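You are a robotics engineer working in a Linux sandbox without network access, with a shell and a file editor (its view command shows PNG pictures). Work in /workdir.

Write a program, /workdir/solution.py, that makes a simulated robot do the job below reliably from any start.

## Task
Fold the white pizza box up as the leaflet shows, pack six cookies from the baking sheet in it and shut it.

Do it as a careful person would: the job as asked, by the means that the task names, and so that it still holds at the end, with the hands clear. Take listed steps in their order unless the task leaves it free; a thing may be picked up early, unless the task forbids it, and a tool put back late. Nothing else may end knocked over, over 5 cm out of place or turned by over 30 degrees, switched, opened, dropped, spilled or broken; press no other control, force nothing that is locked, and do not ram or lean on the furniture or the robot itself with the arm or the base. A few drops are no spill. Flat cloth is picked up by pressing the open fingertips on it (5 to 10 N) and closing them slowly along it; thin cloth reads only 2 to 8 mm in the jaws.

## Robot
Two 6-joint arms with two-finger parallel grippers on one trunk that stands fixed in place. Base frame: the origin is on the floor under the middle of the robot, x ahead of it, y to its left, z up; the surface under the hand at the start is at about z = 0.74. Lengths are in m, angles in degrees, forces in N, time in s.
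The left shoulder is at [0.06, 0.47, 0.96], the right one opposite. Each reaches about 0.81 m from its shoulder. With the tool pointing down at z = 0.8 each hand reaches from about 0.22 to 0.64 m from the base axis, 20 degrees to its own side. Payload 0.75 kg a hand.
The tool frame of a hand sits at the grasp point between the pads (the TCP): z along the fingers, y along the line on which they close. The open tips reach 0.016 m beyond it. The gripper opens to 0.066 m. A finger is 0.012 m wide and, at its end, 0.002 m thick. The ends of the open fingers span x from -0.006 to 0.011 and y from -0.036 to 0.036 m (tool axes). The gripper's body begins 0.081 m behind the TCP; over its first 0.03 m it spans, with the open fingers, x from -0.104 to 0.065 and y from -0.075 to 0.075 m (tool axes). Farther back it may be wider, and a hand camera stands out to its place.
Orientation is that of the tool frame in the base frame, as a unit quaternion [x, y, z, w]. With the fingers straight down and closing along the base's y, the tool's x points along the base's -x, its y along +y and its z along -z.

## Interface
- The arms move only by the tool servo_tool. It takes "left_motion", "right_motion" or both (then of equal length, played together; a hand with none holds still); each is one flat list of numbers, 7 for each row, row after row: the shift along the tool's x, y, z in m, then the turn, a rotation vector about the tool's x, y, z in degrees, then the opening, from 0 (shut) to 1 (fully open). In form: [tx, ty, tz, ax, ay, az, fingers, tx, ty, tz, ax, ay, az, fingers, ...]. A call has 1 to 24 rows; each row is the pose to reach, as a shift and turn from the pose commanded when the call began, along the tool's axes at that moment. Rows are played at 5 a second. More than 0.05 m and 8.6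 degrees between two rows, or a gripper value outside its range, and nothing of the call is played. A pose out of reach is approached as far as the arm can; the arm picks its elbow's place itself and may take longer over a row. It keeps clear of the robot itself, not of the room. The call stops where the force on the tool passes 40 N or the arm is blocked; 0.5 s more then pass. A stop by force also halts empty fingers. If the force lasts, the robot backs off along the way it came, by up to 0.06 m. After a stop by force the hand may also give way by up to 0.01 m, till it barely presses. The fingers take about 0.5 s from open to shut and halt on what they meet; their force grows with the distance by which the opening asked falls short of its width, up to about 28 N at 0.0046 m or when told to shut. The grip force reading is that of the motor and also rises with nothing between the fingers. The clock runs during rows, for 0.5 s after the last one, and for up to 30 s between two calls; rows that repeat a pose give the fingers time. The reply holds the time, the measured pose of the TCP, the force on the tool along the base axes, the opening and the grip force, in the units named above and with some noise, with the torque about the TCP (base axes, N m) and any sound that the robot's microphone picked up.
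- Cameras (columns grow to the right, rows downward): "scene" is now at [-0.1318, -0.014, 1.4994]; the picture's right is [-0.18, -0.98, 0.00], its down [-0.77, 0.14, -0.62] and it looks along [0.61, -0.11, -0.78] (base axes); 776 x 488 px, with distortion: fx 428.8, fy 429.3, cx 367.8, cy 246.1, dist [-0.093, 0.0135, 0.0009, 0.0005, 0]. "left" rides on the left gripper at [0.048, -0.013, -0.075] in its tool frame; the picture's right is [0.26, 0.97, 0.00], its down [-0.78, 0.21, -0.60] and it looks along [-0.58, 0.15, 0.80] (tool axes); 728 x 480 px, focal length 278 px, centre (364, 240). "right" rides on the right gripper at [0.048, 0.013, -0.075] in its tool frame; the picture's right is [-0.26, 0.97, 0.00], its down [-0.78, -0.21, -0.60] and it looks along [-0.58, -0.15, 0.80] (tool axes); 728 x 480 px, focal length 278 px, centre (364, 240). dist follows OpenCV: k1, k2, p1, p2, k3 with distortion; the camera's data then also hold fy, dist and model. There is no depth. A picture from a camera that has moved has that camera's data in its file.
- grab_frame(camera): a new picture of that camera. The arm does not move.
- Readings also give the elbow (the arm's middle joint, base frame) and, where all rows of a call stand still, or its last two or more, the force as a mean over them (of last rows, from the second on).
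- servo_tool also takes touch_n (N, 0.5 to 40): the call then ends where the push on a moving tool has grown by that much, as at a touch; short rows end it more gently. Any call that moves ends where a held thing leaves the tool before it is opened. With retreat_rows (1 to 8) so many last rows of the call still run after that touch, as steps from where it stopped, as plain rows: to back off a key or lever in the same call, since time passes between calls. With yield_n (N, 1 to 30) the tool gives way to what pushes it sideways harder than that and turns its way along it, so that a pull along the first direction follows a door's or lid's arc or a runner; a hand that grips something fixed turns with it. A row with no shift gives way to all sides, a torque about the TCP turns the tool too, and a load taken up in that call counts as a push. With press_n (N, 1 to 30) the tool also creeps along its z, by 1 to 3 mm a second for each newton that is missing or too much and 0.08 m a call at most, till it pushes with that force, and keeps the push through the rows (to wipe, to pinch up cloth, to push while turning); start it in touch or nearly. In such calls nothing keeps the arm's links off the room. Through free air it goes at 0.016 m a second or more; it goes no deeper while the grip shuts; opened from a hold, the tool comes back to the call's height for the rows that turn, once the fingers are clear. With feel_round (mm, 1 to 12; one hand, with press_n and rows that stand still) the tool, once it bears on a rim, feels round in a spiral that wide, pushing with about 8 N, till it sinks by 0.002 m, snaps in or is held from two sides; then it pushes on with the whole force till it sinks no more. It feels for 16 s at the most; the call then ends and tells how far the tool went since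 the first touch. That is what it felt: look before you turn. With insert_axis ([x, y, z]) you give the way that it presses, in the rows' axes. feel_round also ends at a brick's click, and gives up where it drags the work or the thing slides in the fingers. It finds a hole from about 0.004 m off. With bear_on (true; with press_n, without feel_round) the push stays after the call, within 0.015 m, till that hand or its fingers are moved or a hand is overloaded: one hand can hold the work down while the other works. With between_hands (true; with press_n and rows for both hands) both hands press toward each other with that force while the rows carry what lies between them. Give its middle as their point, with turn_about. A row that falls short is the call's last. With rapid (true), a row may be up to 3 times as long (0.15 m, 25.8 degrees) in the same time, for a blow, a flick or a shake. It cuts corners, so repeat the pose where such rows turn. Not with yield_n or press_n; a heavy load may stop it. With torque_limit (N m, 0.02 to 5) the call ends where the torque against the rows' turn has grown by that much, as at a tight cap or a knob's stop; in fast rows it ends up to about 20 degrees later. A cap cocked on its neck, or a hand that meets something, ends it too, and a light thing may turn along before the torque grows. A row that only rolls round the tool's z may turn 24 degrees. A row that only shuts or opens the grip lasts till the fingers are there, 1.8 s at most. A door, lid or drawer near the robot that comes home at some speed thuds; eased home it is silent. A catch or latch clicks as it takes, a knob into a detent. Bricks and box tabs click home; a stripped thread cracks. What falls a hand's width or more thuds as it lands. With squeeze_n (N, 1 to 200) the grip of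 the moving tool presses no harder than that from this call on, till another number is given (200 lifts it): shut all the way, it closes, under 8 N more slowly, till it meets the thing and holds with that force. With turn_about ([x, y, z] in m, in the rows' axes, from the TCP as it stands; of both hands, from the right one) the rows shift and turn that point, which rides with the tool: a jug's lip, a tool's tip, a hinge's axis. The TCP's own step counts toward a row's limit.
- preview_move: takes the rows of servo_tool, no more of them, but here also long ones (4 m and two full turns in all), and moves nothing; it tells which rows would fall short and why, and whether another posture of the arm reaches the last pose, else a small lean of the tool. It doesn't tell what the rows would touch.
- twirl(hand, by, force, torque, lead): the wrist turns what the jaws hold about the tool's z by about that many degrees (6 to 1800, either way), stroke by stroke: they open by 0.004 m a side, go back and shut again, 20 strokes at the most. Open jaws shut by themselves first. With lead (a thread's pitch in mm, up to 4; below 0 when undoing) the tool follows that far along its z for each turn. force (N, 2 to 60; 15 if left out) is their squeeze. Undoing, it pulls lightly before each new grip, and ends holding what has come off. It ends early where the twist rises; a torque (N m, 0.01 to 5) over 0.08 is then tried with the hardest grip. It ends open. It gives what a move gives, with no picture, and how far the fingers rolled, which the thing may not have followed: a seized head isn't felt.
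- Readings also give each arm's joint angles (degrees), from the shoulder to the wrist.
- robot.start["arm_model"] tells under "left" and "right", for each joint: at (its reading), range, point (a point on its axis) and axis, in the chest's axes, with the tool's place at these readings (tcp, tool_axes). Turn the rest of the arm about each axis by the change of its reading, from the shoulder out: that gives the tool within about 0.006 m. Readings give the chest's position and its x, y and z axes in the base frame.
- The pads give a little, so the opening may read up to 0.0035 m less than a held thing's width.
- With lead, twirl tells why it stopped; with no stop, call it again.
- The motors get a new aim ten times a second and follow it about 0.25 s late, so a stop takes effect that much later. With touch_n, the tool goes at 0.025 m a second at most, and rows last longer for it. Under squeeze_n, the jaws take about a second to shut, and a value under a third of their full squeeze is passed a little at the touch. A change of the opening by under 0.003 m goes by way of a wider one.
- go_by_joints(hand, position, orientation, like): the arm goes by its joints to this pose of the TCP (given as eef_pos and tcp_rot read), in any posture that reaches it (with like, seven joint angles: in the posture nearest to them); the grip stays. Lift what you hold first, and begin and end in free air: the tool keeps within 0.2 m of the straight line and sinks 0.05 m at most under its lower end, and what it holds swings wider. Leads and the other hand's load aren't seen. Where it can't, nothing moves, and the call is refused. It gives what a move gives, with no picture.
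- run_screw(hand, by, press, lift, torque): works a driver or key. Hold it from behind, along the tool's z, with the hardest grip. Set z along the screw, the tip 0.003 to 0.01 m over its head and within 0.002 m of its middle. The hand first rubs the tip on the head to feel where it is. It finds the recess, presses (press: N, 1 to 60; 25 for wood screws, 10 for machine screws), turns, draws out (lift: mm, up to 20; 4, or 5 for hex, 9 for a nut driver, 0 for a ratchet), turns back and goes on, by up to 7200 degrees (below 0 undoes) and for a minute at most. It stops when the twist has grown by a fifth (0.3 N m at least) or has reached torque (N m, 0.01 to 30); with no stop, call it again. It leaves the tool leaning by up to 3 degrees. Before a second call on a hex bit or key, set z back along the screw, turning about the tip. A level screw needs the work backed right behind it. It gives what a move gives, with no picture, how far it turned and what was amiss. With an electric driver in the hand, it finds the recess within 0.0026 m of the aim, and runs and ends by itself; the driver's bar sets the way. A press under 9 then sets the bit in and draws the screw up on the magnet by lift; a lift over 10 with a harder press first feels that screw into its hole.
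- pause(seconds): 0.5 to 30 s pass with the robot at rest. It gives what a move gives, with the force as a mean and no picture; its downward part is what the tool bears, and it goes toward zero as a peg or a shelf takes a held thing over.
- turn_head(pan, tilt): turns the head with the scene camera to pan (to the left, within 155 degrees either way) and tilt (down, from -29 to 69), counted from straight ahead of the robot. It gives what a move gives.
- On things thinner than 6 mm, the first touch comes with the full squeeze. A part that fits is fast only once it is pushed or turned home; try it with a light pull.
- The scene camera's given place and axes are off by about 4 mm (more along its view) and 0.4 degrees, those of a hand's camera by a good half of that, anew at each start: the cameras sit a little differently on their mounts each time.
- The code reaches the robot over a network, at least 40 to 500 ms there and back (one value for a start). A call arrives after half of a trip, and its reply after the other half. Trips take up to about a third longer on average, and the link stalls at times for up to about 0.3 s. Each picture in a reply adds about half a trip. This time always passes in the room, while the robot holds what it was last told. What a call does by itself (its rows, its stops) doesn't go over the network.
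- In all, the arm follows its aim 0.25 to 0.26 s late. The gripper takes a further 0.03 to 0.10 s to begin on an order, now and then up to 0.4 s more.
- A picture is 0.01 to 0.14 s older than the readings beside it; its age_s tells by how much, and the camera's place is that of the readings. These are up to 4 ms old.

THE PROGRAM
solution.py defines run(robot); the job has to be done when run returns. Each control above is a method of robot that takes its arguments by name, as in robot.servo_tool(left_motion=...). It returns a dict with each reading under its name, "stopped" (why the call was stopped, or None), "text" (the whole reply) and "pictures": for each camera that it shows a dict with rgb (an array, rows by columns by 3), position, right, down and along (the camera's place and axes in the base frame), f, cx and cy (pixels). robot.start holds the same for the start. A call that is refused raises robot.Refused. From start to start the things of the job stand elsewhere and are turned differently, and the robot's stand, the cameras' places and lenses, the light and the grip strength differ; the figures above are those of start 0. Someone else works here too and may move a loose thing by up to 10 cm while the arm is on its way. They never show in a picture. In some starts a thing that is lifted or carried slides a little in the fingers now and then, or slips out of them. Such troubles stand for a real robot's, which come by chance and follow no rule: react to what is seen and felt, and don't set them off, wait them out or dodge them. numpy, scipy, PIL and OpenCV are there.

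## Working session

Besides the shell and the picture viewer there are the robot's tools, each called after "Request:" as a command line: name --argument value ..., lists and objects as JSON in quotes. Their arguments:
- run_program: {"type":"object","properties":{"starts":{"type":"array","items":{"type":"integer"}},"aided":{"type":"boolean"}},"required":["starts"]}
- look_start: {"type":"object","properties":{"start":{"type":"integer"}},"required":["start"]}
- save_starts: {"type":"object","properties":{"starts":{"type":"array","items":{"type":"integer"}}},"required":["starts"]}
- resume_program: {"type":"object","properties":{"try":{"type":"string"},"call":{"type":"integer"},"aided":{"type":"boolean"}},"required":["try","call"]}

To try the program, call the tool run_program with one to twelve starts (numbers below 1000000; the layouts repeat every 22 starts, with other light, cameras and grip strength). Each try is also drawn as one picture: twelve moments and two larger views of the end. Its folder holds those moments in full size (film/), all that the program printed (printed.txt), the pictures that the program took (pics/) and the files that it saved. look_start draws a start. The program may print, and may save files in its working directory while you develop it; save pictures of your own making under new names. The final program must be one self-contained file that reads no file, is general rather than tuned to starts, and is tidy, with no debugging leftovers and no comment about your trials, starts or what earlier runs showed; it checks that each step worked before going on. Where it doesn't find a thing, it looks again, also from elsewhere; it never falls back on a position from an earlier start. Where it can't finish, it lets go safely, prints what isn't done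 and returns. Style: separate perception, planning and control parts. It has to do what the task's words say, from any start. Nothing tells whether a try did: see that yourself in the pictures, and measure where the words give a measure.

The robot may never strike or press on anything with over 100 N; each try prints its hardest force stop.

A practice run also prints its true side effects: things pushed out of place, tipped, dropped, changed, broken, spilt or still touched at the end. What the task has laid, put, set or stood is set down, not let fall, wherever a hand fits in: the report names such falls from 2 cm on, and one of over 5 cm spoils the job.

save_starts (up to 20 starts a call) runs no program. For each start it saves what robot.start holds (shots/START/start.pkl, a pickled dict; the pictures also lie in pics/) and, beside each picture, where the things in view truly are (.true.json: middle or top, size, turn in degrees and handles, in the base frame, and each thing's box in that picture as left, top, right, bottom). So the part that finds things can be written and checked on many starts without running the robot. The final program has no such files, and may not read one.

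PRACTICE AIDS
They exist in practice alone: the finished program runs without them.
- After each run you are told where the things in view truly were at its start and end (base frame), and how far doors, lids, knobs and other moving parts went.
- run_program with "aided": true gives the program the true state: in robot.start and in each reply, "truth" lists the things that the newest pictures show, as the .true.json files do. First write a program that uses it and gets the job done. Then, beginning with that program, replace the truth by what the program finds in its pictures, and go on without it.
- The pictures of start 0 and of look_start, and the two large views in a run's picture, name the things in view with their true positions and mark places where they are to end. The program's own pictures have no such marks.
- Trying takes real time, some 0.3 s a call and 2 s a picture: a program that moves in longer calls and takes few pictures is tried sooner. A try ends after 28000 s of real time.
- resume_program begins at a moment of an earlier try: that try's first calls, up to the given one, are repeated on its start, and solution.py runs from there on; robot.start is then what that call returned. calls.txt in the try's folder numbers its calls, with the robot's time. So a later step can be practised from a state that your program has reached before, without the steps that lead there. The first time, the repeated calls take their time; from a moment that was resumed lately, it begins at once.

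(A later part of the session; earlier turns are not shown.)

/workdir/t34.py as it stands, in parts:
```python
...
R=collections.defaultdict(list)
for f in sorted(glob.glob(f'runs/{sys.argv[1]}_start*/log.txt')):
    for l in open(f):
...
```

View /workdir/v/a.png

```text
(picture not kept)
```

```bash
cd /workdir && sed -n 1,420p src/e_job.py
```

```text
# ============================================================================
# The job
# ============================================================================

# Where each hand's camera looks at the blank from, to calibrate its arm: a point (mm on the box), a yaw and a lean.
SIGHTS = {"right": [(0, 30, 190, 0, 0), (20, -60, 110, 0, 0), (-50, 20, 110, 70, 15), (40, 60, 110, -60, 0),
                    (-30, 240, 110, -100, 0), (-20, 150, 120, 180, 10)],
          "left": [(0, -150, 190, 90, 0), (30, -190, 120, 90, 0), (0, -120, 120, 140, 25), (50, -150, 120, 40, 10),
                   (0, -80, 140, 180, 15)]}

# A flat flap follows the finger only if that reaches the table and lies flat on its edge. These are tried in turn:
# the hand's dip and twist, the pinning finger's distance from the crease (mm), the squeeze and the push (N).
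FIRST_LIFTS = [(3.6, 0, 13, 14, 17), (3.8, 2, 9, 20, 21), (4.6, -2, 13, 14, 17), (3.6, 0, 20, 20, 21),
               (5.2, 2, 9, 20, 21), (2.9, 0, 9, 14, 17), (4.2, -3, 9, 20, 21), (3.6, 3, 13, 14, 17)]

# Locking the front wall, step by step: the push on its rim, and the squeeze and opening of the jaws that hold it.
LOCKING = [(10, 9, 0), (18, 9, 0), (26, 9, 0), (27, 4, 0), (28, 4, 0.014)]


class Unfinished(Exception):
    """A step could not be done in several tries."""


def front_guesses():
    """Shapes in which the front wall may rest: leaning out with the inner wall loose, or upright and rolled in."""
    loose = [(front, bend) for front in range(0, 76, 5) for bend in range(0, 141, 10) if front > 25 or bend < 30]
    return [{"front": front, "rim": bend * (0.4 + bend / 1700), "inner": bend * (0.6 - bend / 1700)}
            for front, bend in loose + list(itertools.product((85, 90, 95), (170, 180)))]


def lid_guesses(flap, lowest=0, highest=186):
    """Shapes of the back wall and the lid, whose flap stands square once it is inside the tray."""
    return [{"lid": lid, "back": back, "flap": flap if back + lid < 170 else 90}
            for back in range(0, 91, 5) for lid in range(-6, 97, 4) if lowest <= back + lid <= highest]


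class Job:
    def __init__(self, robot):
        self.link = Link(robot)
        self.arms = self.left, self.right = Arm(self.link, "left"), Arm(self.link, "right")
        self.eyes = Eyes(self.link, self.arms)
        self.planner = Planner(self.eyes.table, self.left, self.right)
        self.misses, self.bends = Counter(), Counter()
        self.pressed_home = self.tray_placed = False
        self.vacated = []       # places on the baking sheet from which the right hand has taken a cookie

    @property
    def box(self):
        return self.eyes.box

    def angle(self, *names):
        return sum(self.box.angles[name] for name in names)

    def steps(self):
        return {"finding the flat box": self.survey,
                "calibrating the arms": self.calibrate,
                "folding the sides up": self.fold_sides,
                "folding the ears in": self.fold_ears,
                "folding and locking the front wall": self.fold_front,
                "folding the lid's wings and flap": self.fold_lid_edges,
                "packing six cookies": self.pack,
                "shutting the lid": self.close_lid}

    # --- trying, looking and getting about ---

    def persist(self, what, done, act, tries, guesses=tuple):
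        """Act until `done`; after a setback get clear, look afresh with these guesses, and go on from there."""
        for _ in range(tries):
            if done():
                return
            try:
                act()
            except Setback as setback:
                print(f"{what}: {setback}")
                self.stand_clear()
                self.look_afresh(what, guesses())
        if not done():
            raise Unfinished(what)

    def stand_clear(self):
        """The left hand goes first, since the right may be holding the box down for it."""
        for arm in self.arms * 2:
            if not arm.parked:
                arm.withdraw()
            with contextlib.suppress(Setback):
                self.park(arm)

    def look_afresh(self, what, guesses):
        others = [angles_between(name, -2, 100, 4) for name in CREASES if self.angle(name) > 3
                  and name not in ("rim", "inner") and "ear" not in name
                  and not any(name in options[0] for options in guesses)]
        for y, more in ((None, []), (0, []), (200, []), (None, others), (100, others)):
            with contextlib.suppress(Setback):
                if y is not None:
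                    height = (self.box.top() - TABLE) / MM + 90
                    plan = self.planner.leaning(self.right, self.box, [(x, y, height) for x in (0, 50, -50)], (180, 0))
                    self.travel(self.right, plan.poses(self.box)[0])
                self.eyes.look(None if y is None else self.right, list(guesses) + more, 6)
                return
        raise Unfinished(f"{what}: the box cannot be made out")

    def travel(self, arm, pose, hold=1):
        height = TABLE + 0.25 if self.box is None else max(TABLE + 0.09, self.box.top() + 0.045)
        arm.travel(pose, height, hold)

    def park(self, arm):
        if not arm.parked:
            side = 1 if arm is self.left else -1
            self.travel(arm, Pose(vec(0.29, side * 0.46, 0.99), rot_z(-side * 30) @ DOWN, press=0), hold=0)
            arm.parked = True

    def make_way_for(self, arm):
        self.park(self.left if arm is self.right else self.right)

    def approach(self, plan, hover=None, alone=True):
        """Go to a plan's first pose, look again from there, and give its poses for the box as it is now."""
        if plan.cost >= 100:
            raise Setback("out of reach")
        if alone:
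            self.make_way_for(plan.arm)
        for _ in range(3):
            before = self.box
            self.travel(plan.arm, (hover(before) if hover else plan.poses(before)[0])._replace(press=0))
            self.eyes.look(plan.arm)
            poses = plan.poses(self.box)
            if math.dist(before.middle, self.box.middle) < 0.012 and abs(before.yaw - self.box.yaw) < 4:
                return poses
            if self.planner.strain(plan.arm, poses) > max(plan.cost, 10) + 15:
                break
        raise Setback("the box has been moved")

    def pinch(self, arm, pose, squeeze=200):
        arm.reach(pose._replace(press=0))
        if not 0.3 * MM < arm.shut(squeeze) < 6 * MM:
            raise Setback("the fingers missed the card")

    def arrange(self, cost_at):
        """Move the box, if need be, to where the next manoeuvre is easy."""
        plan = self.planner.place(self.box, cost_at)
        if plan is None:
            return
        arm, poses = plan.arm, self.approach(plan)
        if poses[1].press:
            arm.move([shifted(poses[1], UP * 8 * MM, press=0), shifted(poses[1], UP * MM, press=6, lever=0)])
            arm.move([shifted(poses[2], UP * MM, press=6)], step=0.006, hold=3)
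            arm.lift(UP * 0.05)
            shift, spin = poses[2].tip - poses[1].tip, 0
        else:
            self.pinch(arm, poses[1])
            arm.move([shifted(poses[2], UP * MM, opening=0)], step=0.012, swing=3)
            arm.let_go(0.05, 0.04)
            spin = turn_of(poses[2].axes @ poses[1].axes.T)[2]
            shift = poses[2].tip + rot_z(spin) @ (self.box.middle - poses[1].tip) - self.box.middle
        self.eyes.box = self.box.placed(self.box.x + shift[0], self.box.y + shift[1], self.box.yaw + spin)
        self.eyes.look(arm, give=5)

    # --- finding the blank and calibrating the arms ---

    def survey(self):
        for arm in self.arms:
            self.park(arm)
        for pan, tilt in ((-12, 54), (15, 54), (-35, 54), (-12, 42)):
            self.link.call("turn_head", pan=pan, tilt=tilt)
            if self.eyes.find_blank():
                return
        raise Unfinished("finding the flat box")

    def calibrate(self):
        for arm, tap_y in ((self.right, 30), (self.left, -128)):
            views = SIGHTS[arm.hand]
            todo, calibration = itertools.cycle(views), self.eyes.calibrations[arm]
            self.persist(f"calibrating the {arm.hand} arm", lambda: len(calibration.sights) >= len(views) - 1,
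                         lambda: self.take_sight(arm, *next(todo)), 12)
            self.persist(f"touching down with the {arm.hand} hand", lambda: calibration.taps,
                         lambda: self.take_tap(arm, tap_y), 3)

    def take_sight(self, arm, x, y, z, yaw, lean):
        points = [(x + dx, y + dy, z) for dy in (0, 40, -40) for dx in (0, 45, -45)]
        plan = self.planner.leaning(arm, self.box, points, [yaw + 180], lean)
        if plan.cost < 30:
            self.make_way_for(arm)
            self.travel(arm, plan.poses(self.box)[0]._replace(opening=OPEN))
            before = self.box
            self.eyes.look()
            if math.dist(before.middle, self.box.middle) < 3 * MM and abs(before.yaw - self.box.yaw) < 0.7:
                self.eyes.box = before
            self.eyes.sight(arm)

    def take_tap(self, arm, y):
        down = self.approach(self.planner.pin(arm, self.box, y))[1]
        arm.move([shifted(down, UP * 9 * MM, press=0)])
        for depth in vec(0, 4, 8) * MM:
            arm.move([shifted(down, -UP * depth, press=12, lever=0)], step=0.005, hold=2)
            if arm.true_pose().tip[2] > down.tip[2] - depth - 3 * MM:
                break
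        self.eyes.calibrations[arm].tap(down.tip[2])
        arm.move([shifted(down, UP * rise, press=0) for rise in (0.004, 0.03)])

    # --- sides, wings and flap ---

    def fold_sides(self):
        for name in sorted(SIDES, key=lambda side: self.raising_cost(side, self.box)):
            self.fold_up(name, 80)

    def fold_lid_edges(self):
        for name, goal in (("left wing", 88), ("flap", 68), ("right wing", 88)):
            self.fold_up(name, goal)

    def raising_cost(self, name, box):
        """After strokes that did nothing, the box is better set square to the robot.

        Strokes on the lid's flap make the box creep toward its front, so it needs room there.
        """
        cost = self.planner.overbend(box.bent({name: max(60, box.angles[name])}), name, quick=True).cost
        if box.angles[name] < 48:
            cost += self.planner.lever(box, name).cost + 0.2 * min(4, self.misses[name]) * abs(box.yaw - 180)
            if name == "flap":
                cost += self.planner.crowding(box.placed(*box.at(0, -20, 0)[:2], box.yaw))
        return cost

    def fold_up(self, name, goal):
        """Lever a panel off the table, then bend it far enough past upright to spring back to the goal."""
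        def act():
            now = self.angle(name)
            if now >= 72 and self.bends[name] and "wing" in name:
                self.arrange(lambda box: self.planner.flatten(box, name).cost)
                self.flatten(name)
            else:
                self.arrange(functools.partial(self.raising_cost, name))
                plan = self.planner.overbend(self.box, name) if now >= 48 else None
                if not plan or now < plan.option[1] - 17:
                    self.lever_up(name)
                    return
                self.overbend(plan, name)
            if not done() and self.angle(name) < now + 2:
                raise Setback("it has bent no farther")

        def done():
            return self.bends[name] and self.angle(name) >= goal - 2 * min(4, self.bends[name])

        self.persist(f"folding the {name} up", done, act, 36, lambda: [angles_between(name, 0, 110)])

    def lever_up(self, name):
        plan = self.planner.lever(self.box, name)
        arm, lever = plan.arm, Lever(self.box, name, plan.option[1:])
        hover = lever.pose(0, OPEN, 0.012)
        here = arm.aim()
        if math.dist(here.tip, hover.tip) > 0.04 or np.linalg.norm(turn_of(here.axes.T @ hover.axes)) > 10:
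            self.approach(plan, lambda box: Lever(box, name, plan.option[1:]).pose(0, OPEN, 0.02))
            lever = Lever(self.box, name, plan.option[1:])
        try:
            self.stroke(arm, lever, name)
        except Stopped:
            self.misses[name, "force"] += 1
        here = arm.aim()
        arm.move([shifted(here, UP * 4 * MM, press=0), shifted(here, UP * 6 * MM, opening=OPEN),
                  lever.pose(0, OPEN, 0.012)], hold=0)
        highest = 14 if lever.angle < 3 else 50 if lever.angle < 12 else 85
        try:
            self.eyes.look(arm, [angles_between(name, max(0, lever.angle - 5), highest, 2)])
        finally:
            self.misses[name] += self.angle(name) < (3 if lever.angle < 3 else lever.angle + 2)

    def stroke(self, arm, lever, name):
        """One roll of the hand; the flap springs part of the way back after it."""
        flat, low = lever.angle < 3, lever.angle < 7.5
        dip, lever.twist, inset, squeeze, press = (FIRST_LIFTS[self.misses[name] % len(FIRST_LIFTS)] if flat else
                                                   (2.4, 0, 26, 9, 16) if low else (1.7, 0, 26, 7, 15))
        roll, lever.inset = -dip, min(lever.inset, inset * MM)
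        press *= max(0.7, 0.88 ** self.misses[name, "force"])
        self.seat(arm, lever, roll, press)
        far = lever.axes[:, 0] @ outward(arm, lever.origin)
        inward = MM * (4 + 2 * far if flat else 2 + 2 * max(0, far) * low)
        peak = 26 + lever.angle if flat else 95 if lever.angle < 12 else 125
        most_roll = lever.most_roll(arm, 0.055 if lever.angle < 12 else 0.035, inward)
        rolls, widths, _ = lever.stroke(roll, peak, most_roll)
        grip = max(widths[-1] - (0.021 if flat else 0.014), 0.012)

        def pose(angle, shift, force):
            return lever.pose(angle, np.interp(angle, rolls, widths), 0, shift)._replace(opening=grip, press=force)

        def load(angle):
            return press + max(0, angle) * (0.45 if flat else 0.17)

        if flat:
            arm.move([pose(roll, 0, press)], hold=3, squeeze_n=8)
        arm.move([pose(roll, inward, press)], hold=2 if flat else 3, squeeze_n=squeeze)
        slid = np.clip(widths[0] - arm.width(), -4 * MM, (12 if flat else 4) * MM)
        widths, inward = widths - slid, inward - max(0, slid - 4 * MM) / 2
        end = rolls[-1]
        up = (np.r_[roll + 0.4 * np.arange(1, 7), np.arange(roll + 3.4, end - 0.5, 1.2), end] if flat
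              else np.r_[roll + 1, roll + 2.5, np.arange(roll + 4.5, end - 1, 3), end])
        arm.move([pose(angle, inward, load(angle)) for angle in up], hold=1 if flat else 4)
        down = np.linspace(end, roll + 3, int(end / 6) + 2)[1:]
        arm.move([pose(angle, 0, load(angle) * min(1, 0.2 + angle / 20)) for angle in down]
                 + [lever.pose(roll + 3, widths[0], MM)._replace(opening=grip), lever.pose(roll + 3, OPEN, MM)])

    def seat(self, arm, lever, roll, press):
        """Set the open fingers down astride the flap, and find the height at which they press as wanted."""
        arm.reach(lever.pose(roll, OPEN, 5 * MM))
        arm.move([lever.pose(roll, OPEN)._replace(press=0.77 * press)])
        true = arm.true_pose()
        pin = true.tip - true.axes[:, 1] * lever.sense * (arm.width() / 2 + MM)
        lever.rise = np.clip(pin[2] - lever.origin[2] - HALF_CARD, -3 * MM, 3 * MM)
        for wanted in (0.8 * press, press):
            force = arm.reading("force")[2]
            if wanted == press and press - 1 < force < 30:
                break
            lever.rise += MM * (np.clip((force - 28) / 4, 0, 2) - np.clip((wanted + 1 - force) / 3, 0, 2))
            arm.move([lever.pose(roll, OPEN)._replace(press=press)])

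    def overbend(self, plan, name):
        arm, poses = plan.arm, self.approach(plan)
        start, peak = plan.option[1:3]
        self.pinch(arm, poses[1])
        arm.move(poses[2:], step=0.012, swing=6, hold=2)
        self.link.wait(20 if name in SIDES else 8)
        self.bends[name] += 1
        arm.move([pose for pose, angle in zip(poses[:1:-1], np.linspace(peak, start, 9)) if angle > 0.6 * peak], hold=0)
        arm.let_go(0.04, 0.03)
        self.eyes.look(arm, [angles_between(name, 40, 100)])

    def flatten(self, name):
        plan = self.planner.flatten(self.box, name)
        arm, poses = plan.arm, self.approach(plan, lambda box: shifted(plan.poses(box)[0], UP * 0.012))
        arm.reach(shifted(poses[0], UP * 4 * MM, press=0))
        arm.move(poses[:1])
        arm.move(poses[1:], hold=2)
        self.link.wait(3)
        self.bends[name] += 1
        arm.move([shifted(pose, UP * 4 * MM, press=0) for pose in poses[-2:2:-1]]
                 + [shifted(poses[3], UP * 0.035, press=0)], hold=0)
        self.eyes.look(arm, [angles_between(name, 45, 112)])

    # --- ears and front ---

    def fold_ears(self):
        for name in ("left back ear", "right back ear", "left front ear", "right front ear"):
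            self.fold_ear(name)

    def fold_ear(self, name):
        pinned = "back" in name

        def cost_at(box):
            return self.planner.ear(box, name).cost + (self.planner.pin(self.left, box, -150).cost if pinned else 0)

        def act():
            if not (pinned and self.left.press):
                self.unpin()
                self.arrange(cost_at)
            if pinned and not self.left.press:
                down = self.approach(self.planner.pin(self.left, self.box, -150))[1]
                self.left.move([shifted(down, UP * 8 * MM, press=0)])
                self.left.move([shifted(down, UP * MM, press=10, lever=0)], step=0.003)
            plan = self.planner.ear(self.box, name)
            if pinned and plan.cost > 15 and not self.misses[name]:
                self.misses[name] += 1
                return self.unpin()
            arm, poses = plan.arm, self.approach(plan, alone=not pinned)
            self.pinch(arm, poses[1], 12)
            arm.move(poses[2:], step=0.012, swing=8, hold=2)
            self.link.wait(6)
            swung = ear_angles(self.box, name)[1:]
            arm.move([pose for pose, angle in zip(poses[2:], swung) if angle > 80][::-1], hold=0)
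            arm.let_go(0.03, 0.035)
            self.eyes.look(arm, [angles_between(name, 50, 115)], 5)

        self.persist(f"folding the {name} in", lambda: self.angle(name) >= (76 if pinned else 70), act, 6,
                     lambda: [angles_between(name, 0, 130)])

    def unpin(self):
        if self.left.press:
            self.left.lift(UP * 0.07)

    def fold_front(self):
        def act():
            if self.angle("front") < 28:
                self.arrange(lambda box: sum(plan.cost for plan in self.planner.scoop(box)))
                self.scoop_front()
            else:
                self.arrange(lambda box: sum(plan.cost for plan in self.planner.roll(box, quick=True)))
                self.roll_front()

        def locked():
            return self.pressed_home and self.angle("front") > 83 and self.angle("rim", "inner") > 160

        self.persist("folding the front wall and locking it", locked, act, 9, lambda: [front_guesses()])

    def scoop_front(self):
        lift, scoop = self.planner.scoop(self.box)
        grip = self.approach(lift)[1]
        poses = scoop.poses(self.box)
        self.pinch(self.right, grip)
        grip = grip._replace(opening=0)
        self.right.move([shifted(grip, UP * 0.036)], step=0.012)
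        self.travel(self.left, poses[0])
        self.left.move(poses[1:3], step=0.012)
        self.right.move([shifted(grip, UP * MM)], step=0.012)
        self.left.move(poses[3:7], step=0.02)
        self.left.move(poses[7:], step=0.02, hold=3)
        self.left.move([poses[-2], poses[-3], backed(poses[-3], 0.05)], hold=0)
        self.right.let_go(0.055, 0.04)
        self.eyes.look(self.left, [angles_between("front", 0, 70)], 5)

    def roll_front(self):
        hold, roll, _ = self.planner.roll(self.box)
        left, right = self.left, self.right
        grip = self.approach(hold)[1]
        self.pinch(right, grip)
        right.move([shifted(grip, -UP * MM, opening=0, lever=0)], hold=2)
        self.eyes.look(give=6)
        poses = self.approach(roll, alone=False)
        way, self.link.clicks, self.pressed_home = poses[:-4], 0, False
        left.push(way[1:5], step=0.008, swing=4, squeeze_n=200)
        for first in range(5, len(way) - 2, 2):
            left.push(way[first:min(first + 2, len(way) - 2)], step=0.008, swing=4)
        left.descend(way[-2:], step=0.008, swing=4)
        self.squeeze_front(poses[-4:])
        squeezing = left.aim()
```

```bash
cd /workdir && cat > ends.py <<'EOF'
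import sys,glob,cv2,numpy as np
# ends.py RUN : last film frame of every start, cropped
ims=[]
for d in sorted(glob.glob(f'runs/{sys.argv[1]}_start*')):
    f=sorted(glob.glob(d+'/film/*.png'))[-1]
    im=cv2.imread(f);h,w=im.shape[:2]
    im=im[int(h*.2):int(h*.8),int(w*.1):int(w*.68)]
    im=cv2.resize(im,(470,305),interpolation=cv2.INTER_CUBIC)
    cv2.putText(im,d.split('start')[1],(4,18),0,.6,(0,255,255),2);ims.append(im)
ims+=[ims[0]*0]*(-len(ims)%4)
cv2.imwrite('v/a.png',np.vstack([np.hstack(ims[i:i+4]) for i in range(0,len(ims),4)]))
EOF
python3 ends.py 068; cat dry2.py; grep -n "class Table" -A75 src/b_perception.py
```

```text
import sys,inspect;sys.path.insert(0,'/workdir')
from pt import *
import job
SN={v:k for k,v in SH.items()};OUT=[]
def move(a,poses,step=.03,swing=7,hold=1,**k):
    r=a.rows_for(poses,step,swing);x=r[-1];a.parked=False;a.commanded=x[:2];a.opening,a.aimed,a.drift,a.press,a.lever=x[2:];T[0]+=.2*(len(r)+hold)+.9
T=[0];rd=Arm.angles
Arm.move=move;Arm.angles=lambda a:a.aimed if hasattr(a,'aimed') else rd(a);Arm.width=lambda a:.066 if not hasattr(a,'opening') else .049 if a.opening>.03 else .008 if inspect.currentframe().f_back.f_back.f_code.co_name=='squeeze_front' else .002
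def shut(a,s=200,o=0.): a.move([a.aim()._replace(opening=o)]);return a.width()
Arm.shut=shut;Link.call=lambda *a,**k:0;Eyes.hand_view=lambda *a:[None];Eyes.cookies_near=lambda e,v,top,s:[top];Eyes.count_cookies=lambda *a:0
Eyes.look=lambda e,*a,**k:Sighting(e.box,[None,None],{},1);Eyes.sight=lambda e,arm:e.calibrations[arm].sights.append(0);Calibration.tap=lambda c,h:c.taps.append(0)
def after(name,fx):
    f=getattr(Job,name)
    def g(j,*a): r=f(j,*a);fx(j,*a);return r
    setattr(Job,name,g)
def bend(j,**k): j.eyes.box=j.box.bent({SH.get(n,n):v for n,v in k.items()})
after('stroke',lambda j,arm,l,n:bend(j,**{n:6 if l.angle<3 else 26 if l.angle<12 else .6*(l.stroke(-1.7,125,l.most_roll(arm,.035,.003))[2][-1]-14)}))
after('overbend',lambda j,p,n:(OUT.append(f'p{p.option[2]}'),bend(j,**{n:.565*p.option[2]})));after('flatten',lambda j,n:bend(j,**{n:95}));after('scoop_front',lambda j:bend(j,fw=43))
Job.check_flap=lambda j:0;Job.press_front_home=lambda j,d:(j.right.move([d]),setattr(j.link,"clicks",2),True)[2]
lg=Arm.let_go
def let_go(a,*x):
    lg(a,*x);f=inspect.currentframe().f_back
    if 'swung' in f.f_locals: bend(f.f_locals['self'],**{f.f_locals['name']:87})
Arm.let_go=let_go
def mc(j,take,top,put,slot): j.eyes.cookies=[c for c in j.eyes.cookies if c is not top]+[slot];OUT.append(f'{"c" if j.box.holds(slot) else "S"}{take.arm.hand[0]}{take.option[0]}/{put.option[0]}'+(f'!{take.cost:.0f}/{put.cost:.0f}' if max(take.cost,put.cost)>10 else ''))
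after('move_cookie',mc)
ap=Job.approach
def approach(j,plan,*a,**k):
    n=getattr(plan.build,'__name__','pin').replace('_poses','')
    if n!='both_ends' and(plan.cost>10 or plan.arm is j.left and n in('lever','overbend','ear','flatten')): OUT.append(f'{n}{plan.arm.hand[0].upper()}'+(f'!{plan.cost:.0f}' if plan.cost>10 else ''))
    return ap(j,plan,*a,**k)
Job.approach=approach
ar=Job.arrange
def arrange(j,c):
    b=j.box;ar(j,c)
    if j.box is not b:
        OUT.append(f'({j.box.x*1e3:.0f},{j.box.y*1e3:.0f},{j.box.yaw:.0f})')
    if j.planner.crowding(j.box)>8: OUT.append(f'crowd!{j.planner.crowding(j.box):.0f}')
Job.arrange=arrange
pe=Job.persist
def persist(j,what,done,act,tries,*a):
    w=what.replace('folding the ','').rsplit(' ',1)[0]
    if w in SN or what[:4] in('shut','pack') or 'front wall' in what: OUT.append(SN.get(w,what[:4] if what[0]!='f' else 'fw'))
    if what[:4]=='shut': OUT.append(f'{j.planner.closing_cost(j.box):.0f}')
    pe(j,what,done,act,min(tries,10),*a)
Job.persist=persist
job.print=lambda s:OUT.append('['+s[-32:]+']') if s[:4]!='Done' and '['+s[-32:]+']' not in OUT[-3:] else 0
tk=Job.tuck_lid
def tuck(j,f): p=j.planner.tuck(j.box,j.right.body());b=j.planner.backstop(j.box,p.body(j.box,3));OUT.append(f'tuck{p.option}c{p.cost:.0f} bs{b.option}c{b.cost:.0f}'.replace(', ',','));tk(j,f)
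Job.tuck_lid=tuck
rf=Job.roll_front
def roll(j): h,r,l=j.planner.roll(j.box);OUT.append(f'roll{r.option}c{h.cost:.0f}/{r.cost:.0f}/{l.cost:.0f}'.replace(', ',','));rf(j)
Job.roll_front=roll
def go(n):
    st=pickle.load(open(f'/workdir/shots/{n}/start.pkl','rb'));TT=[t for cam in('scene','left','right') for t in json.load(open(f'/workdir/shots/{n}/pics/000_{cam}.true.json'))['things']];B=[t for t in TT if t['name']=='white pizza box'][0]
    st['left_force']=st['right_force']=[0,0,20]
    def find(e):
        c=st['pictures']['scene'];v=View(c,*nominal(c),(.004,.4));e.box=Box(*B['centre'][:2],B['yaw']%360);fit_box([v],e.box,{},vec(12,8,5,3,2,1,1)*MM,play=(1e-4,1e-4,.1));e.white=card_colour(v,e.box)
        e.cookies=[np.array(c)+UP*.008 for c in {tuple(t['centre']) for t in TT if t['name']=='cookie'}];e.table.update(v,e.box,e.white,np.zeros((0,4)),e.cookies);OUT.append(f'({e.box.x*1e3:.0f},{e.box.y*1e3:.0f},{e.box.yaw:.0f})');return True
    Eyes.find_blank=find
    class Rb: start=st
    OUT.clear();T[0]=0;t0=time.time();job.run(Rb);print(n,f'{time.time()-t0:.0f}s/{T[0]:.0f}s',' '.join(OUT),flush=True)
if __name__=='__main__':
    for n in sys.argv[1:]: go(n)
357:class TableMap:
358-    """Where the table is, and what lies or stands on it besides the box."""
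359-
360-    CELL = 4 * MM
361-    CORNER = vec(0.16, -0.8)
362-
363-    def __init__(self):
364-        self.grid = np.dstack([np.mgrid[:170, :380].transpose(1, 2, 0) * self.CELL + self.CORNER,
365-                               np.full((170, 380), TABLE)])
366-        self.table, self.things, self.standing = np.zeros((3, 170, 380), bool)
367-        self.distances = {}
368-
369-    def update(self, view, box, white, arms, cookies):
370-        hidden = np.zeros(view.clear.shape, np.uint8)
371-        for name in NAMES:
372-            outline = np.rint(view.project(box.corners(name))[0]).astype(np.int32)
373-            cv2.fillConvexPoly(hidden, outline, 1)
374-            cv2.polylines(hidden, [outline], True, 1, 7)
375-        pixels, depths = view.project(arms[:, :3])
376-        for pixel, radius in zip(np.rint(pixels).astype(int), arms[:, 3] / depths * view.focal):
377-            cv2.circle(hidden, tuple(pixel.tolist()), int(radius * 1.5) + 3, 1, -1)
378-        pixels = view.project(self.grid)[0]
379-        seen = sample(view.clear * (1 - hidden), pixels) > 0.9
380-        colours = sample(view.rgb, pixels) / white + 1e-3
381-        red, green, blue = np.moveaxis(colours, -1, 0)
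382-        wood = (green > 0.72 * red) & (blue < 0.85 * red) & (blue < 0.9 * green) & (red > 0.45)
383-        mat = (green > 0.97 * red) & (blue < 1.3 * green) & (green > 0.35) & (green < 0.75)
384-        block = np.ones((3, 3))
385-        things = cv2.morphologyEx((seen & (pale(colours) | purple(colours))).astype(np.uint8), cv2.MORPH_OPEN,
386-                                  np.ones((2, 2)))
387-        things = cv2.morphologyEx(things, cv2.MORPH_CLOSE, block, iterations=3) > 0
388-        standing = cv2.blur((seen & pale(colours) & (green > 0.92 * red)).astype(np.float32), (9, 9)) > 0.7
389-        standing = cv2.dilate(cv2.morphologyEx(standing.astype(np.uint8), cv2.MORPH_OPEN, block, iterations=2),
390-                              block, iterations=2) > 0
391-        for cookie in cookies:
392-            standing &= np.linalg.norm(self.grid[..., :2] - cookie[:2], axis=2) > 0.08
393-        self.table |= seen & (wood | mat)
394-        self.things = np.where(seen, things, self.things)
395-        self.standing |= standing & things
396-        under = np.zeros(self.table.shape, np.uint8)
397-        for name in ("bottom", "lid") if box.angles["back"] < 3 else ("bottom",):
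398-            cv2.fillConvexPoly(under, np.rint(self.cells(box.corners(name))[:, ::-1]).astype(np.int32), 1)
399-        self.things &= under == 0
400-        support = cv2.morphologyEx((self.table | self.things).astype(np.uint8), cv2.MORPH_OPEN, block)
401-        self.distances = {"things": self.distance_to(self.things),
402-                          "standing": self.distance_to(self.standing),
403-                          "edge": self.near_edge(support > 0)}
404-
405-    def cells(self, points):
406-        return (points[..., :2] - self.CORNER) / self.CELL
407-
408-    def distance_to(self, mask):
409-        """Distance to the marked cells, below zero within them."""
410-        outside, inside = (cv2.distanceTransform(m.astype(np.uint8), cv2.DIST_L2, 3) for m in (~mask, mask))
411-        return np.clip(outside - inside, -200, 200) * self.CELL
412-
413-    def near_edge(self, support):
414-        """Distance beyond a straight line along the nearest cells that are known to be table."""
415-        first = np.where(support.any(0), support.argmax(0), len(support))
416-        columns = np.flatnonzero((np.abs(self.grid[0, :, 1]) < 0.5) & (first < 70))
417-        if len(columns) < 20:
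418-            return self.grid[..., 0] - 0.25
419-        line = least_squares(lambda k: k[0] + k[1] * self.grid[0, columns, 1] - first[columns],
420-                             [np.percentile(first[columns], 20), 0], loss="cauchy").x
421-        return (np.arange(len(support))[:, None] - line[0] - line[1] * self.grid[..., 1]) * self.CELL
422-
423-    def distance(self, kind, points):
424-        """How far these points are from the `things`, from what is `standing`, or from the table's `edge`."""
425-        cells = np.clip(np.rint(self.cells(points)), 0, vec(*self.table.shape) - 1).astype(int)
426-        return self.distances[kind][cells[..., 0], cells[..., 1]]
427-
428-
429-def given_pose(picture):
430-    axes = np.array([picture["right"], picture["down"], picture["along"]]).T
431-    return vec(*picture["position"]), Rotation.from_matrix(axes).as_matrix()
432-
```

View /workdir/v/a.png

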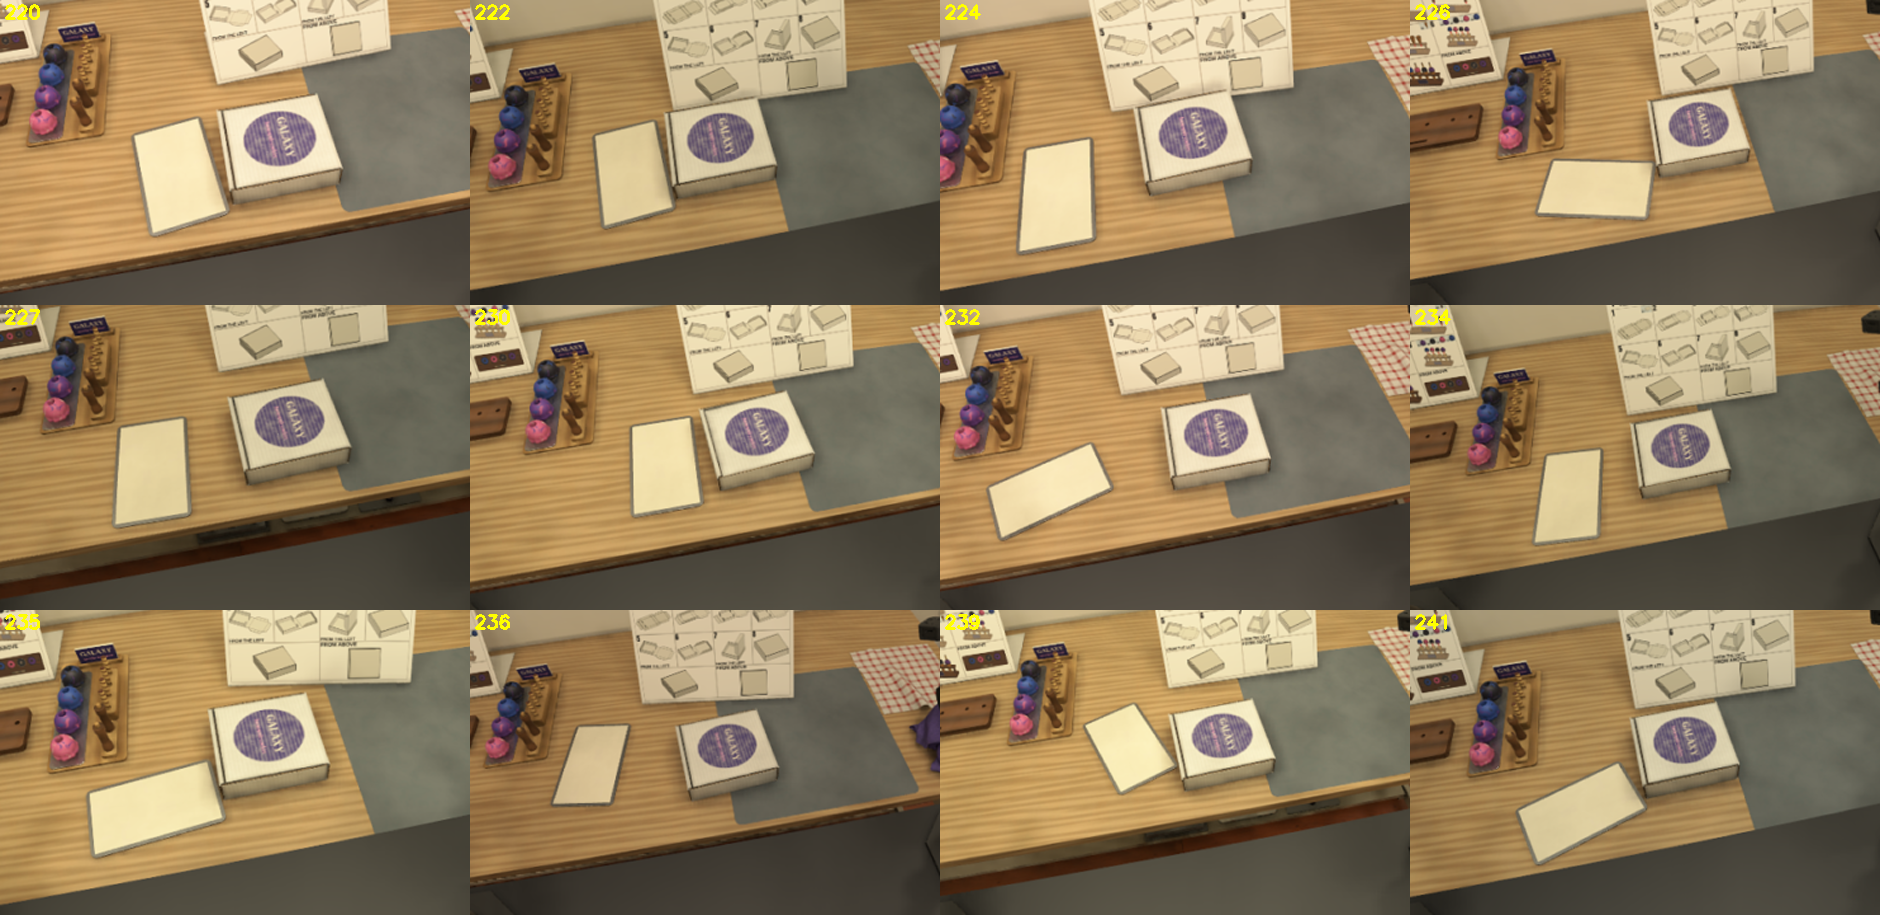

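```bash
cd /workdir && cat pt.py; sed -n '/^class Eyes/,$p' src/b_perception.py | head -150; head -c 600 runs/068_start235/calls.txt; ls runs/068_start235/pics | head -5
```

```text
import sys,json,pickle,glob,time,re;sys.path.insert(0,'/workdir')
from job import *
np.set_printoptions(precision=2,suppress=True,linewidth=200)
SH={'rs':'right side','ls':'left side','rfe':'right front ear','lfe':'left front ear','rbe':'right back ear','lbe':'left back ear','fw':'front','wt':'rim','iw':'inner','bw':'back','l':'lid','rlw':'right wing','llw':'left wing','lf':'flap'}
def loadpic(f):
    c=json.load(open(f+'.json'));c['rgb']=cv2.imread(f+'.png')[...,::-1].copy();return c
def nominal(c): return np.array(c['position'],float),Rotation.from_matrix(np.array([c['right'],c['down'],c['along']]).T).as_matrix()
def draw(view,box,zoom=2,crop=True):
    im=cv2.resize(view.rgb[...,::-1],None,fx=zoom,fy=zoom,interpolation=cv2.INTER_CUBIC);e=expected_edges(view,box)
    for p,c,w in zip(e.pixel,e.cut,e.weight): cv2.circle(im,tuple(np.round(((p+.5)*zoom-.5)*8).astype(int)),7,(0,0,255) if c else (0,200,0) if w>.3 else (255,0,0),-1,cv2.LINE_AA,3)
    if crop and len(e.pixel):
        c=np.clip((e.pixel.min(0)+e.pixel.max(0))/2*zoom,[364,240],np.array(im.shape[1::-1])-[364,240]).astype(int);im=im[c[1]-240:c[1]+240,c[0]-364:c[0]+364]
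    return im
def sheet(ims,cols,f='v/a.png'):
    ims=[cv2.resize(i,ims[0].shape[1::-1]) for i in ims];ims+=[ims[0]*0]*(-len(ims)%cols);cv2.imwrite('/workdir/'+f,np.vstack([np.hstack(ims[i:i+cols]) for i in range(0,len(ims),cols)]))
def replay(run):
    """yield (name, pic, truth Box, set of fresh angles, camera pose)"""
    import lib,vis
    d=lib.Link.__new__(lib.Link);d.r={};d.seen={};d.now={};X={}
    for l in open(f'/workdir/runs/{run}/log.txt'):
        if l.startswith('calib'):
            w=l.split()
            if w[1] in('left','right'): h=w[1]
            if '[' in l: X[h]=np.array(l[l.index('[')+1:l.index(']')].split(),float)
    n=int(run.split('start')[1]);st=pickle.load(open(f'/workdir/shots/{n}/start.pkl','rb'));b=None
    for f in sorted(glob.glob(f'/workdir/runs/{run}/p[0-9]*.json')):
        f=f[:-5];c=json.load(open(f+'.json'));d.note(c['r'])
        if 'b' not in d.seen: continue
        b=lib.Box(d) if b is None else b.sync();pose=nominal(c);h={'r':'right','l':'left'}.get(f[-1])
        if h:
            a=lib.Arm.__new__(lib.Arm);a.d=d;a.h=h;a.K=lib.Kin(st,h)
            class C: p,R=pose
            pose=a.cam(a.read(),C,X[h])
        yield f,Box(b.o[0],b.o[1],lib.rv(b.B)[2],{SH[k]:v for k,v in b.ang.items()}),[k for k in d.now if k in SH],pose
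class Eyes:
    """Takes the pictures, and keeps what is known of the box, the cookies, the table and the arms' errors."""

    def __init__(self, link, arms):
        self.link, self.arms = link, arms
        self.table = TableMap()
        self.calibrations = {arm: Calibration(arm) for arm in arms}
        self.box = self.scene_pose = self.white = None
        self.cookies, self.strangers = [], []

    def picture(self, camera):
        return self.link.call("grab_frame", camera=camera)["pictures"][camera]

    def hand_view(self, arm):
        picture = self.picture(arm.hand)
        angles = arm.angles(picture)
        return View(picture, *arm.camera_pose(angles, arm.errors), (2 * MM, 0.3)), angles

    def find_blank(self):
        """Search the table for the flat blank, and set the scene camera's place by it."""
        picture = self.picture("scene")
        view = View(picture, *given_pose(picture), (4 * MM, 0.4))
        places = search_box(view, Box(0.4, -0.1, 0), 0.3, range(0, 360, 3), count=5)
        seen = locate([view], places, {}, ())
        if seen.match < 0.65 or support(seen.views, seen.box)[1].sum() < 120:
            return False
        view = seen.views[0]
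        self.box, _ = fit_box([view], seen.box, {}, vec(1, 1) * MM)
        self.scene_pose = view.position, view.axes
        self.white = card_colour(view, self.box)
        discs = self.discs_on_table(view)
        self.cookies = [disc.top for disc in discs if disc.on_white > 0.12]
        self.strangers = [disc.top for disc in discs if disc.on_white <= 0.12]
        self.chart(view)
        return True

    def chart(self, view):
        bodies = np.concatenate([arm.outline() for arm in self.arms])
        self.table.update(view, self.box, self.white, bodies, self.cookies)

    def look(self, arm=None, guesses=(), give=3.0):
        """Update the box from the scene camera and, if an arm is given, from that hand's too."""
        views = [View(self.picture("scene"), *self.scene_pose, (0.5 * MM, 0.03))]
        if arm:
            view, angles = self.hand_view(arm)
            views.append(view)
        seen = track(views, self.box, guesses, give)
        if seen.match < 0.45:
            raise Setback("the box does not look as expected")
        for name in (name for options in guesses if len(options[0]) == 1 for name in options[0]):
            if seen.spread[name] > 4:
                raise Setback(f"the {name} cannot be seen")
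        self.box = seen.box
        self.chart(seen.views[0])
        if arm and bears_out(seen.views[1], seen.box, 25, 0.5):
            self.calibrations[arm].sight(angles, seen.views[1])
        return seen

    def discs_on_table(self, view):
        centre = vec(0.45, 0.05, TABLE + 4 * MM + COOKIE_HEIGHT)
        return [disc for disc in find_discs(view, self.white, centre, 0.48, 2 * MM) if disc.filled > 0.55]

    def count_cookies(self, view):
        """The cookies' tops: discs on the sheet's paper, in the box, or dropped where no other disc lay."""
        def dropped(disc):
            return (disc.filled > 0.8 and self.box.y - 0.15 < disc.top[1] < 0.4 and disc.top[0] < 0.62
                    and all(math.dist(disc.top, other) > 0.07 for other in self.strangers))

        def in_place(disc):
            return disc.on_white > 0.12 or self.box.holds(disc.top)

        discs = self.discs_on_table(view)
        missing = sum(map(in_place, discs)) < 6
        self.cookies = [disc.top for disc in discs if in_place(disc) or missing and dropped(disc)]

    def cookies_near(self, view, top, span):
        """Cookie tops that a hand camera shows round this place, the nearest first."""
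        white = self.white * np.percentile(view.rgb[::4, ::4, 1], 95) / self.white[1]
        discs = find_discs(view, white, top, span)
        return sorted((disc.top for disc in discs), key=lambda seen: math.dist(seen, top))

    def sight(self, arm):
        """Learn the errors of an arm that may still be far off, from where its camera sees the flat blank."""
        (view, angles), calibration = self.hand_view(arm), self.calibrations[arm]
        view.slack = 0.02, 3
        doubt = 0.3 ** len(calibration.sights)
        spread = np.r_[1.5, 1.2, 1.5, 2, 2, 3.5, np.zeros(8)] * doubt
        trials = []
        for change in np.random.default_rng(0).normal(size=(int(20 + 250 * doubt), 14)) * spread:
            trial = copy.copy(view)
            trial.position, trial.axes = arm.camera_pose(angles, arm.errors + change)
            trials.append(trial)
        trials = sorted(trials, key=lambda trial: -merit([trial], self.box, 4 * MM))[:4]
        for trial in trials:
            fit_box([trial], self.box, {}, vec(9, 6, 4, 3, 2, 1, 1) * MM, play=(1e-5, 1e-5, 1e-3))
        view = max(trials, key=lambda trial: merit([trial], self.box))
        if bears_out(view, self.box, 35, 0.65):
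            calibration.sight(angles, view)
1 3.2 s servo_tool
2 6.0 s servo_tool
3 7.2 s turn_head
4 7.3 s grab_frame
5 11.8 s servo_tool
6 11.9 s grab_frame
7 12.2 s grab_frame
8 14.6 s servo_tool
9 14.7 s grab_frame
10 15.1 s grab_frame
11 18.8 s servo_tool
12 18.9 s grab_frame
13 19.2 s grab_frame
14 24.1 s servo_tool
15 24.2 s grab_frame
16 24.6 s grab_frame
17 27.1 s servo_tool
18 27.2 s grab_frame
19 27.5 s grab_frame
20 31.8 s servo_tool
21 31.9 s grab_frame
22 32.1 s grab_frame
23 33.7 s servo_tool
24 35.1 s servo_tool
25 36.3 s servo_tool
26 39.2 s servo_tool
27 44.8 s servo_tool
28 46.0 s servo_tool
29 46.1 s grab_frame
30 46000_left.json
000_left.png
000_right.json
000_right.png
000_scene.json
```

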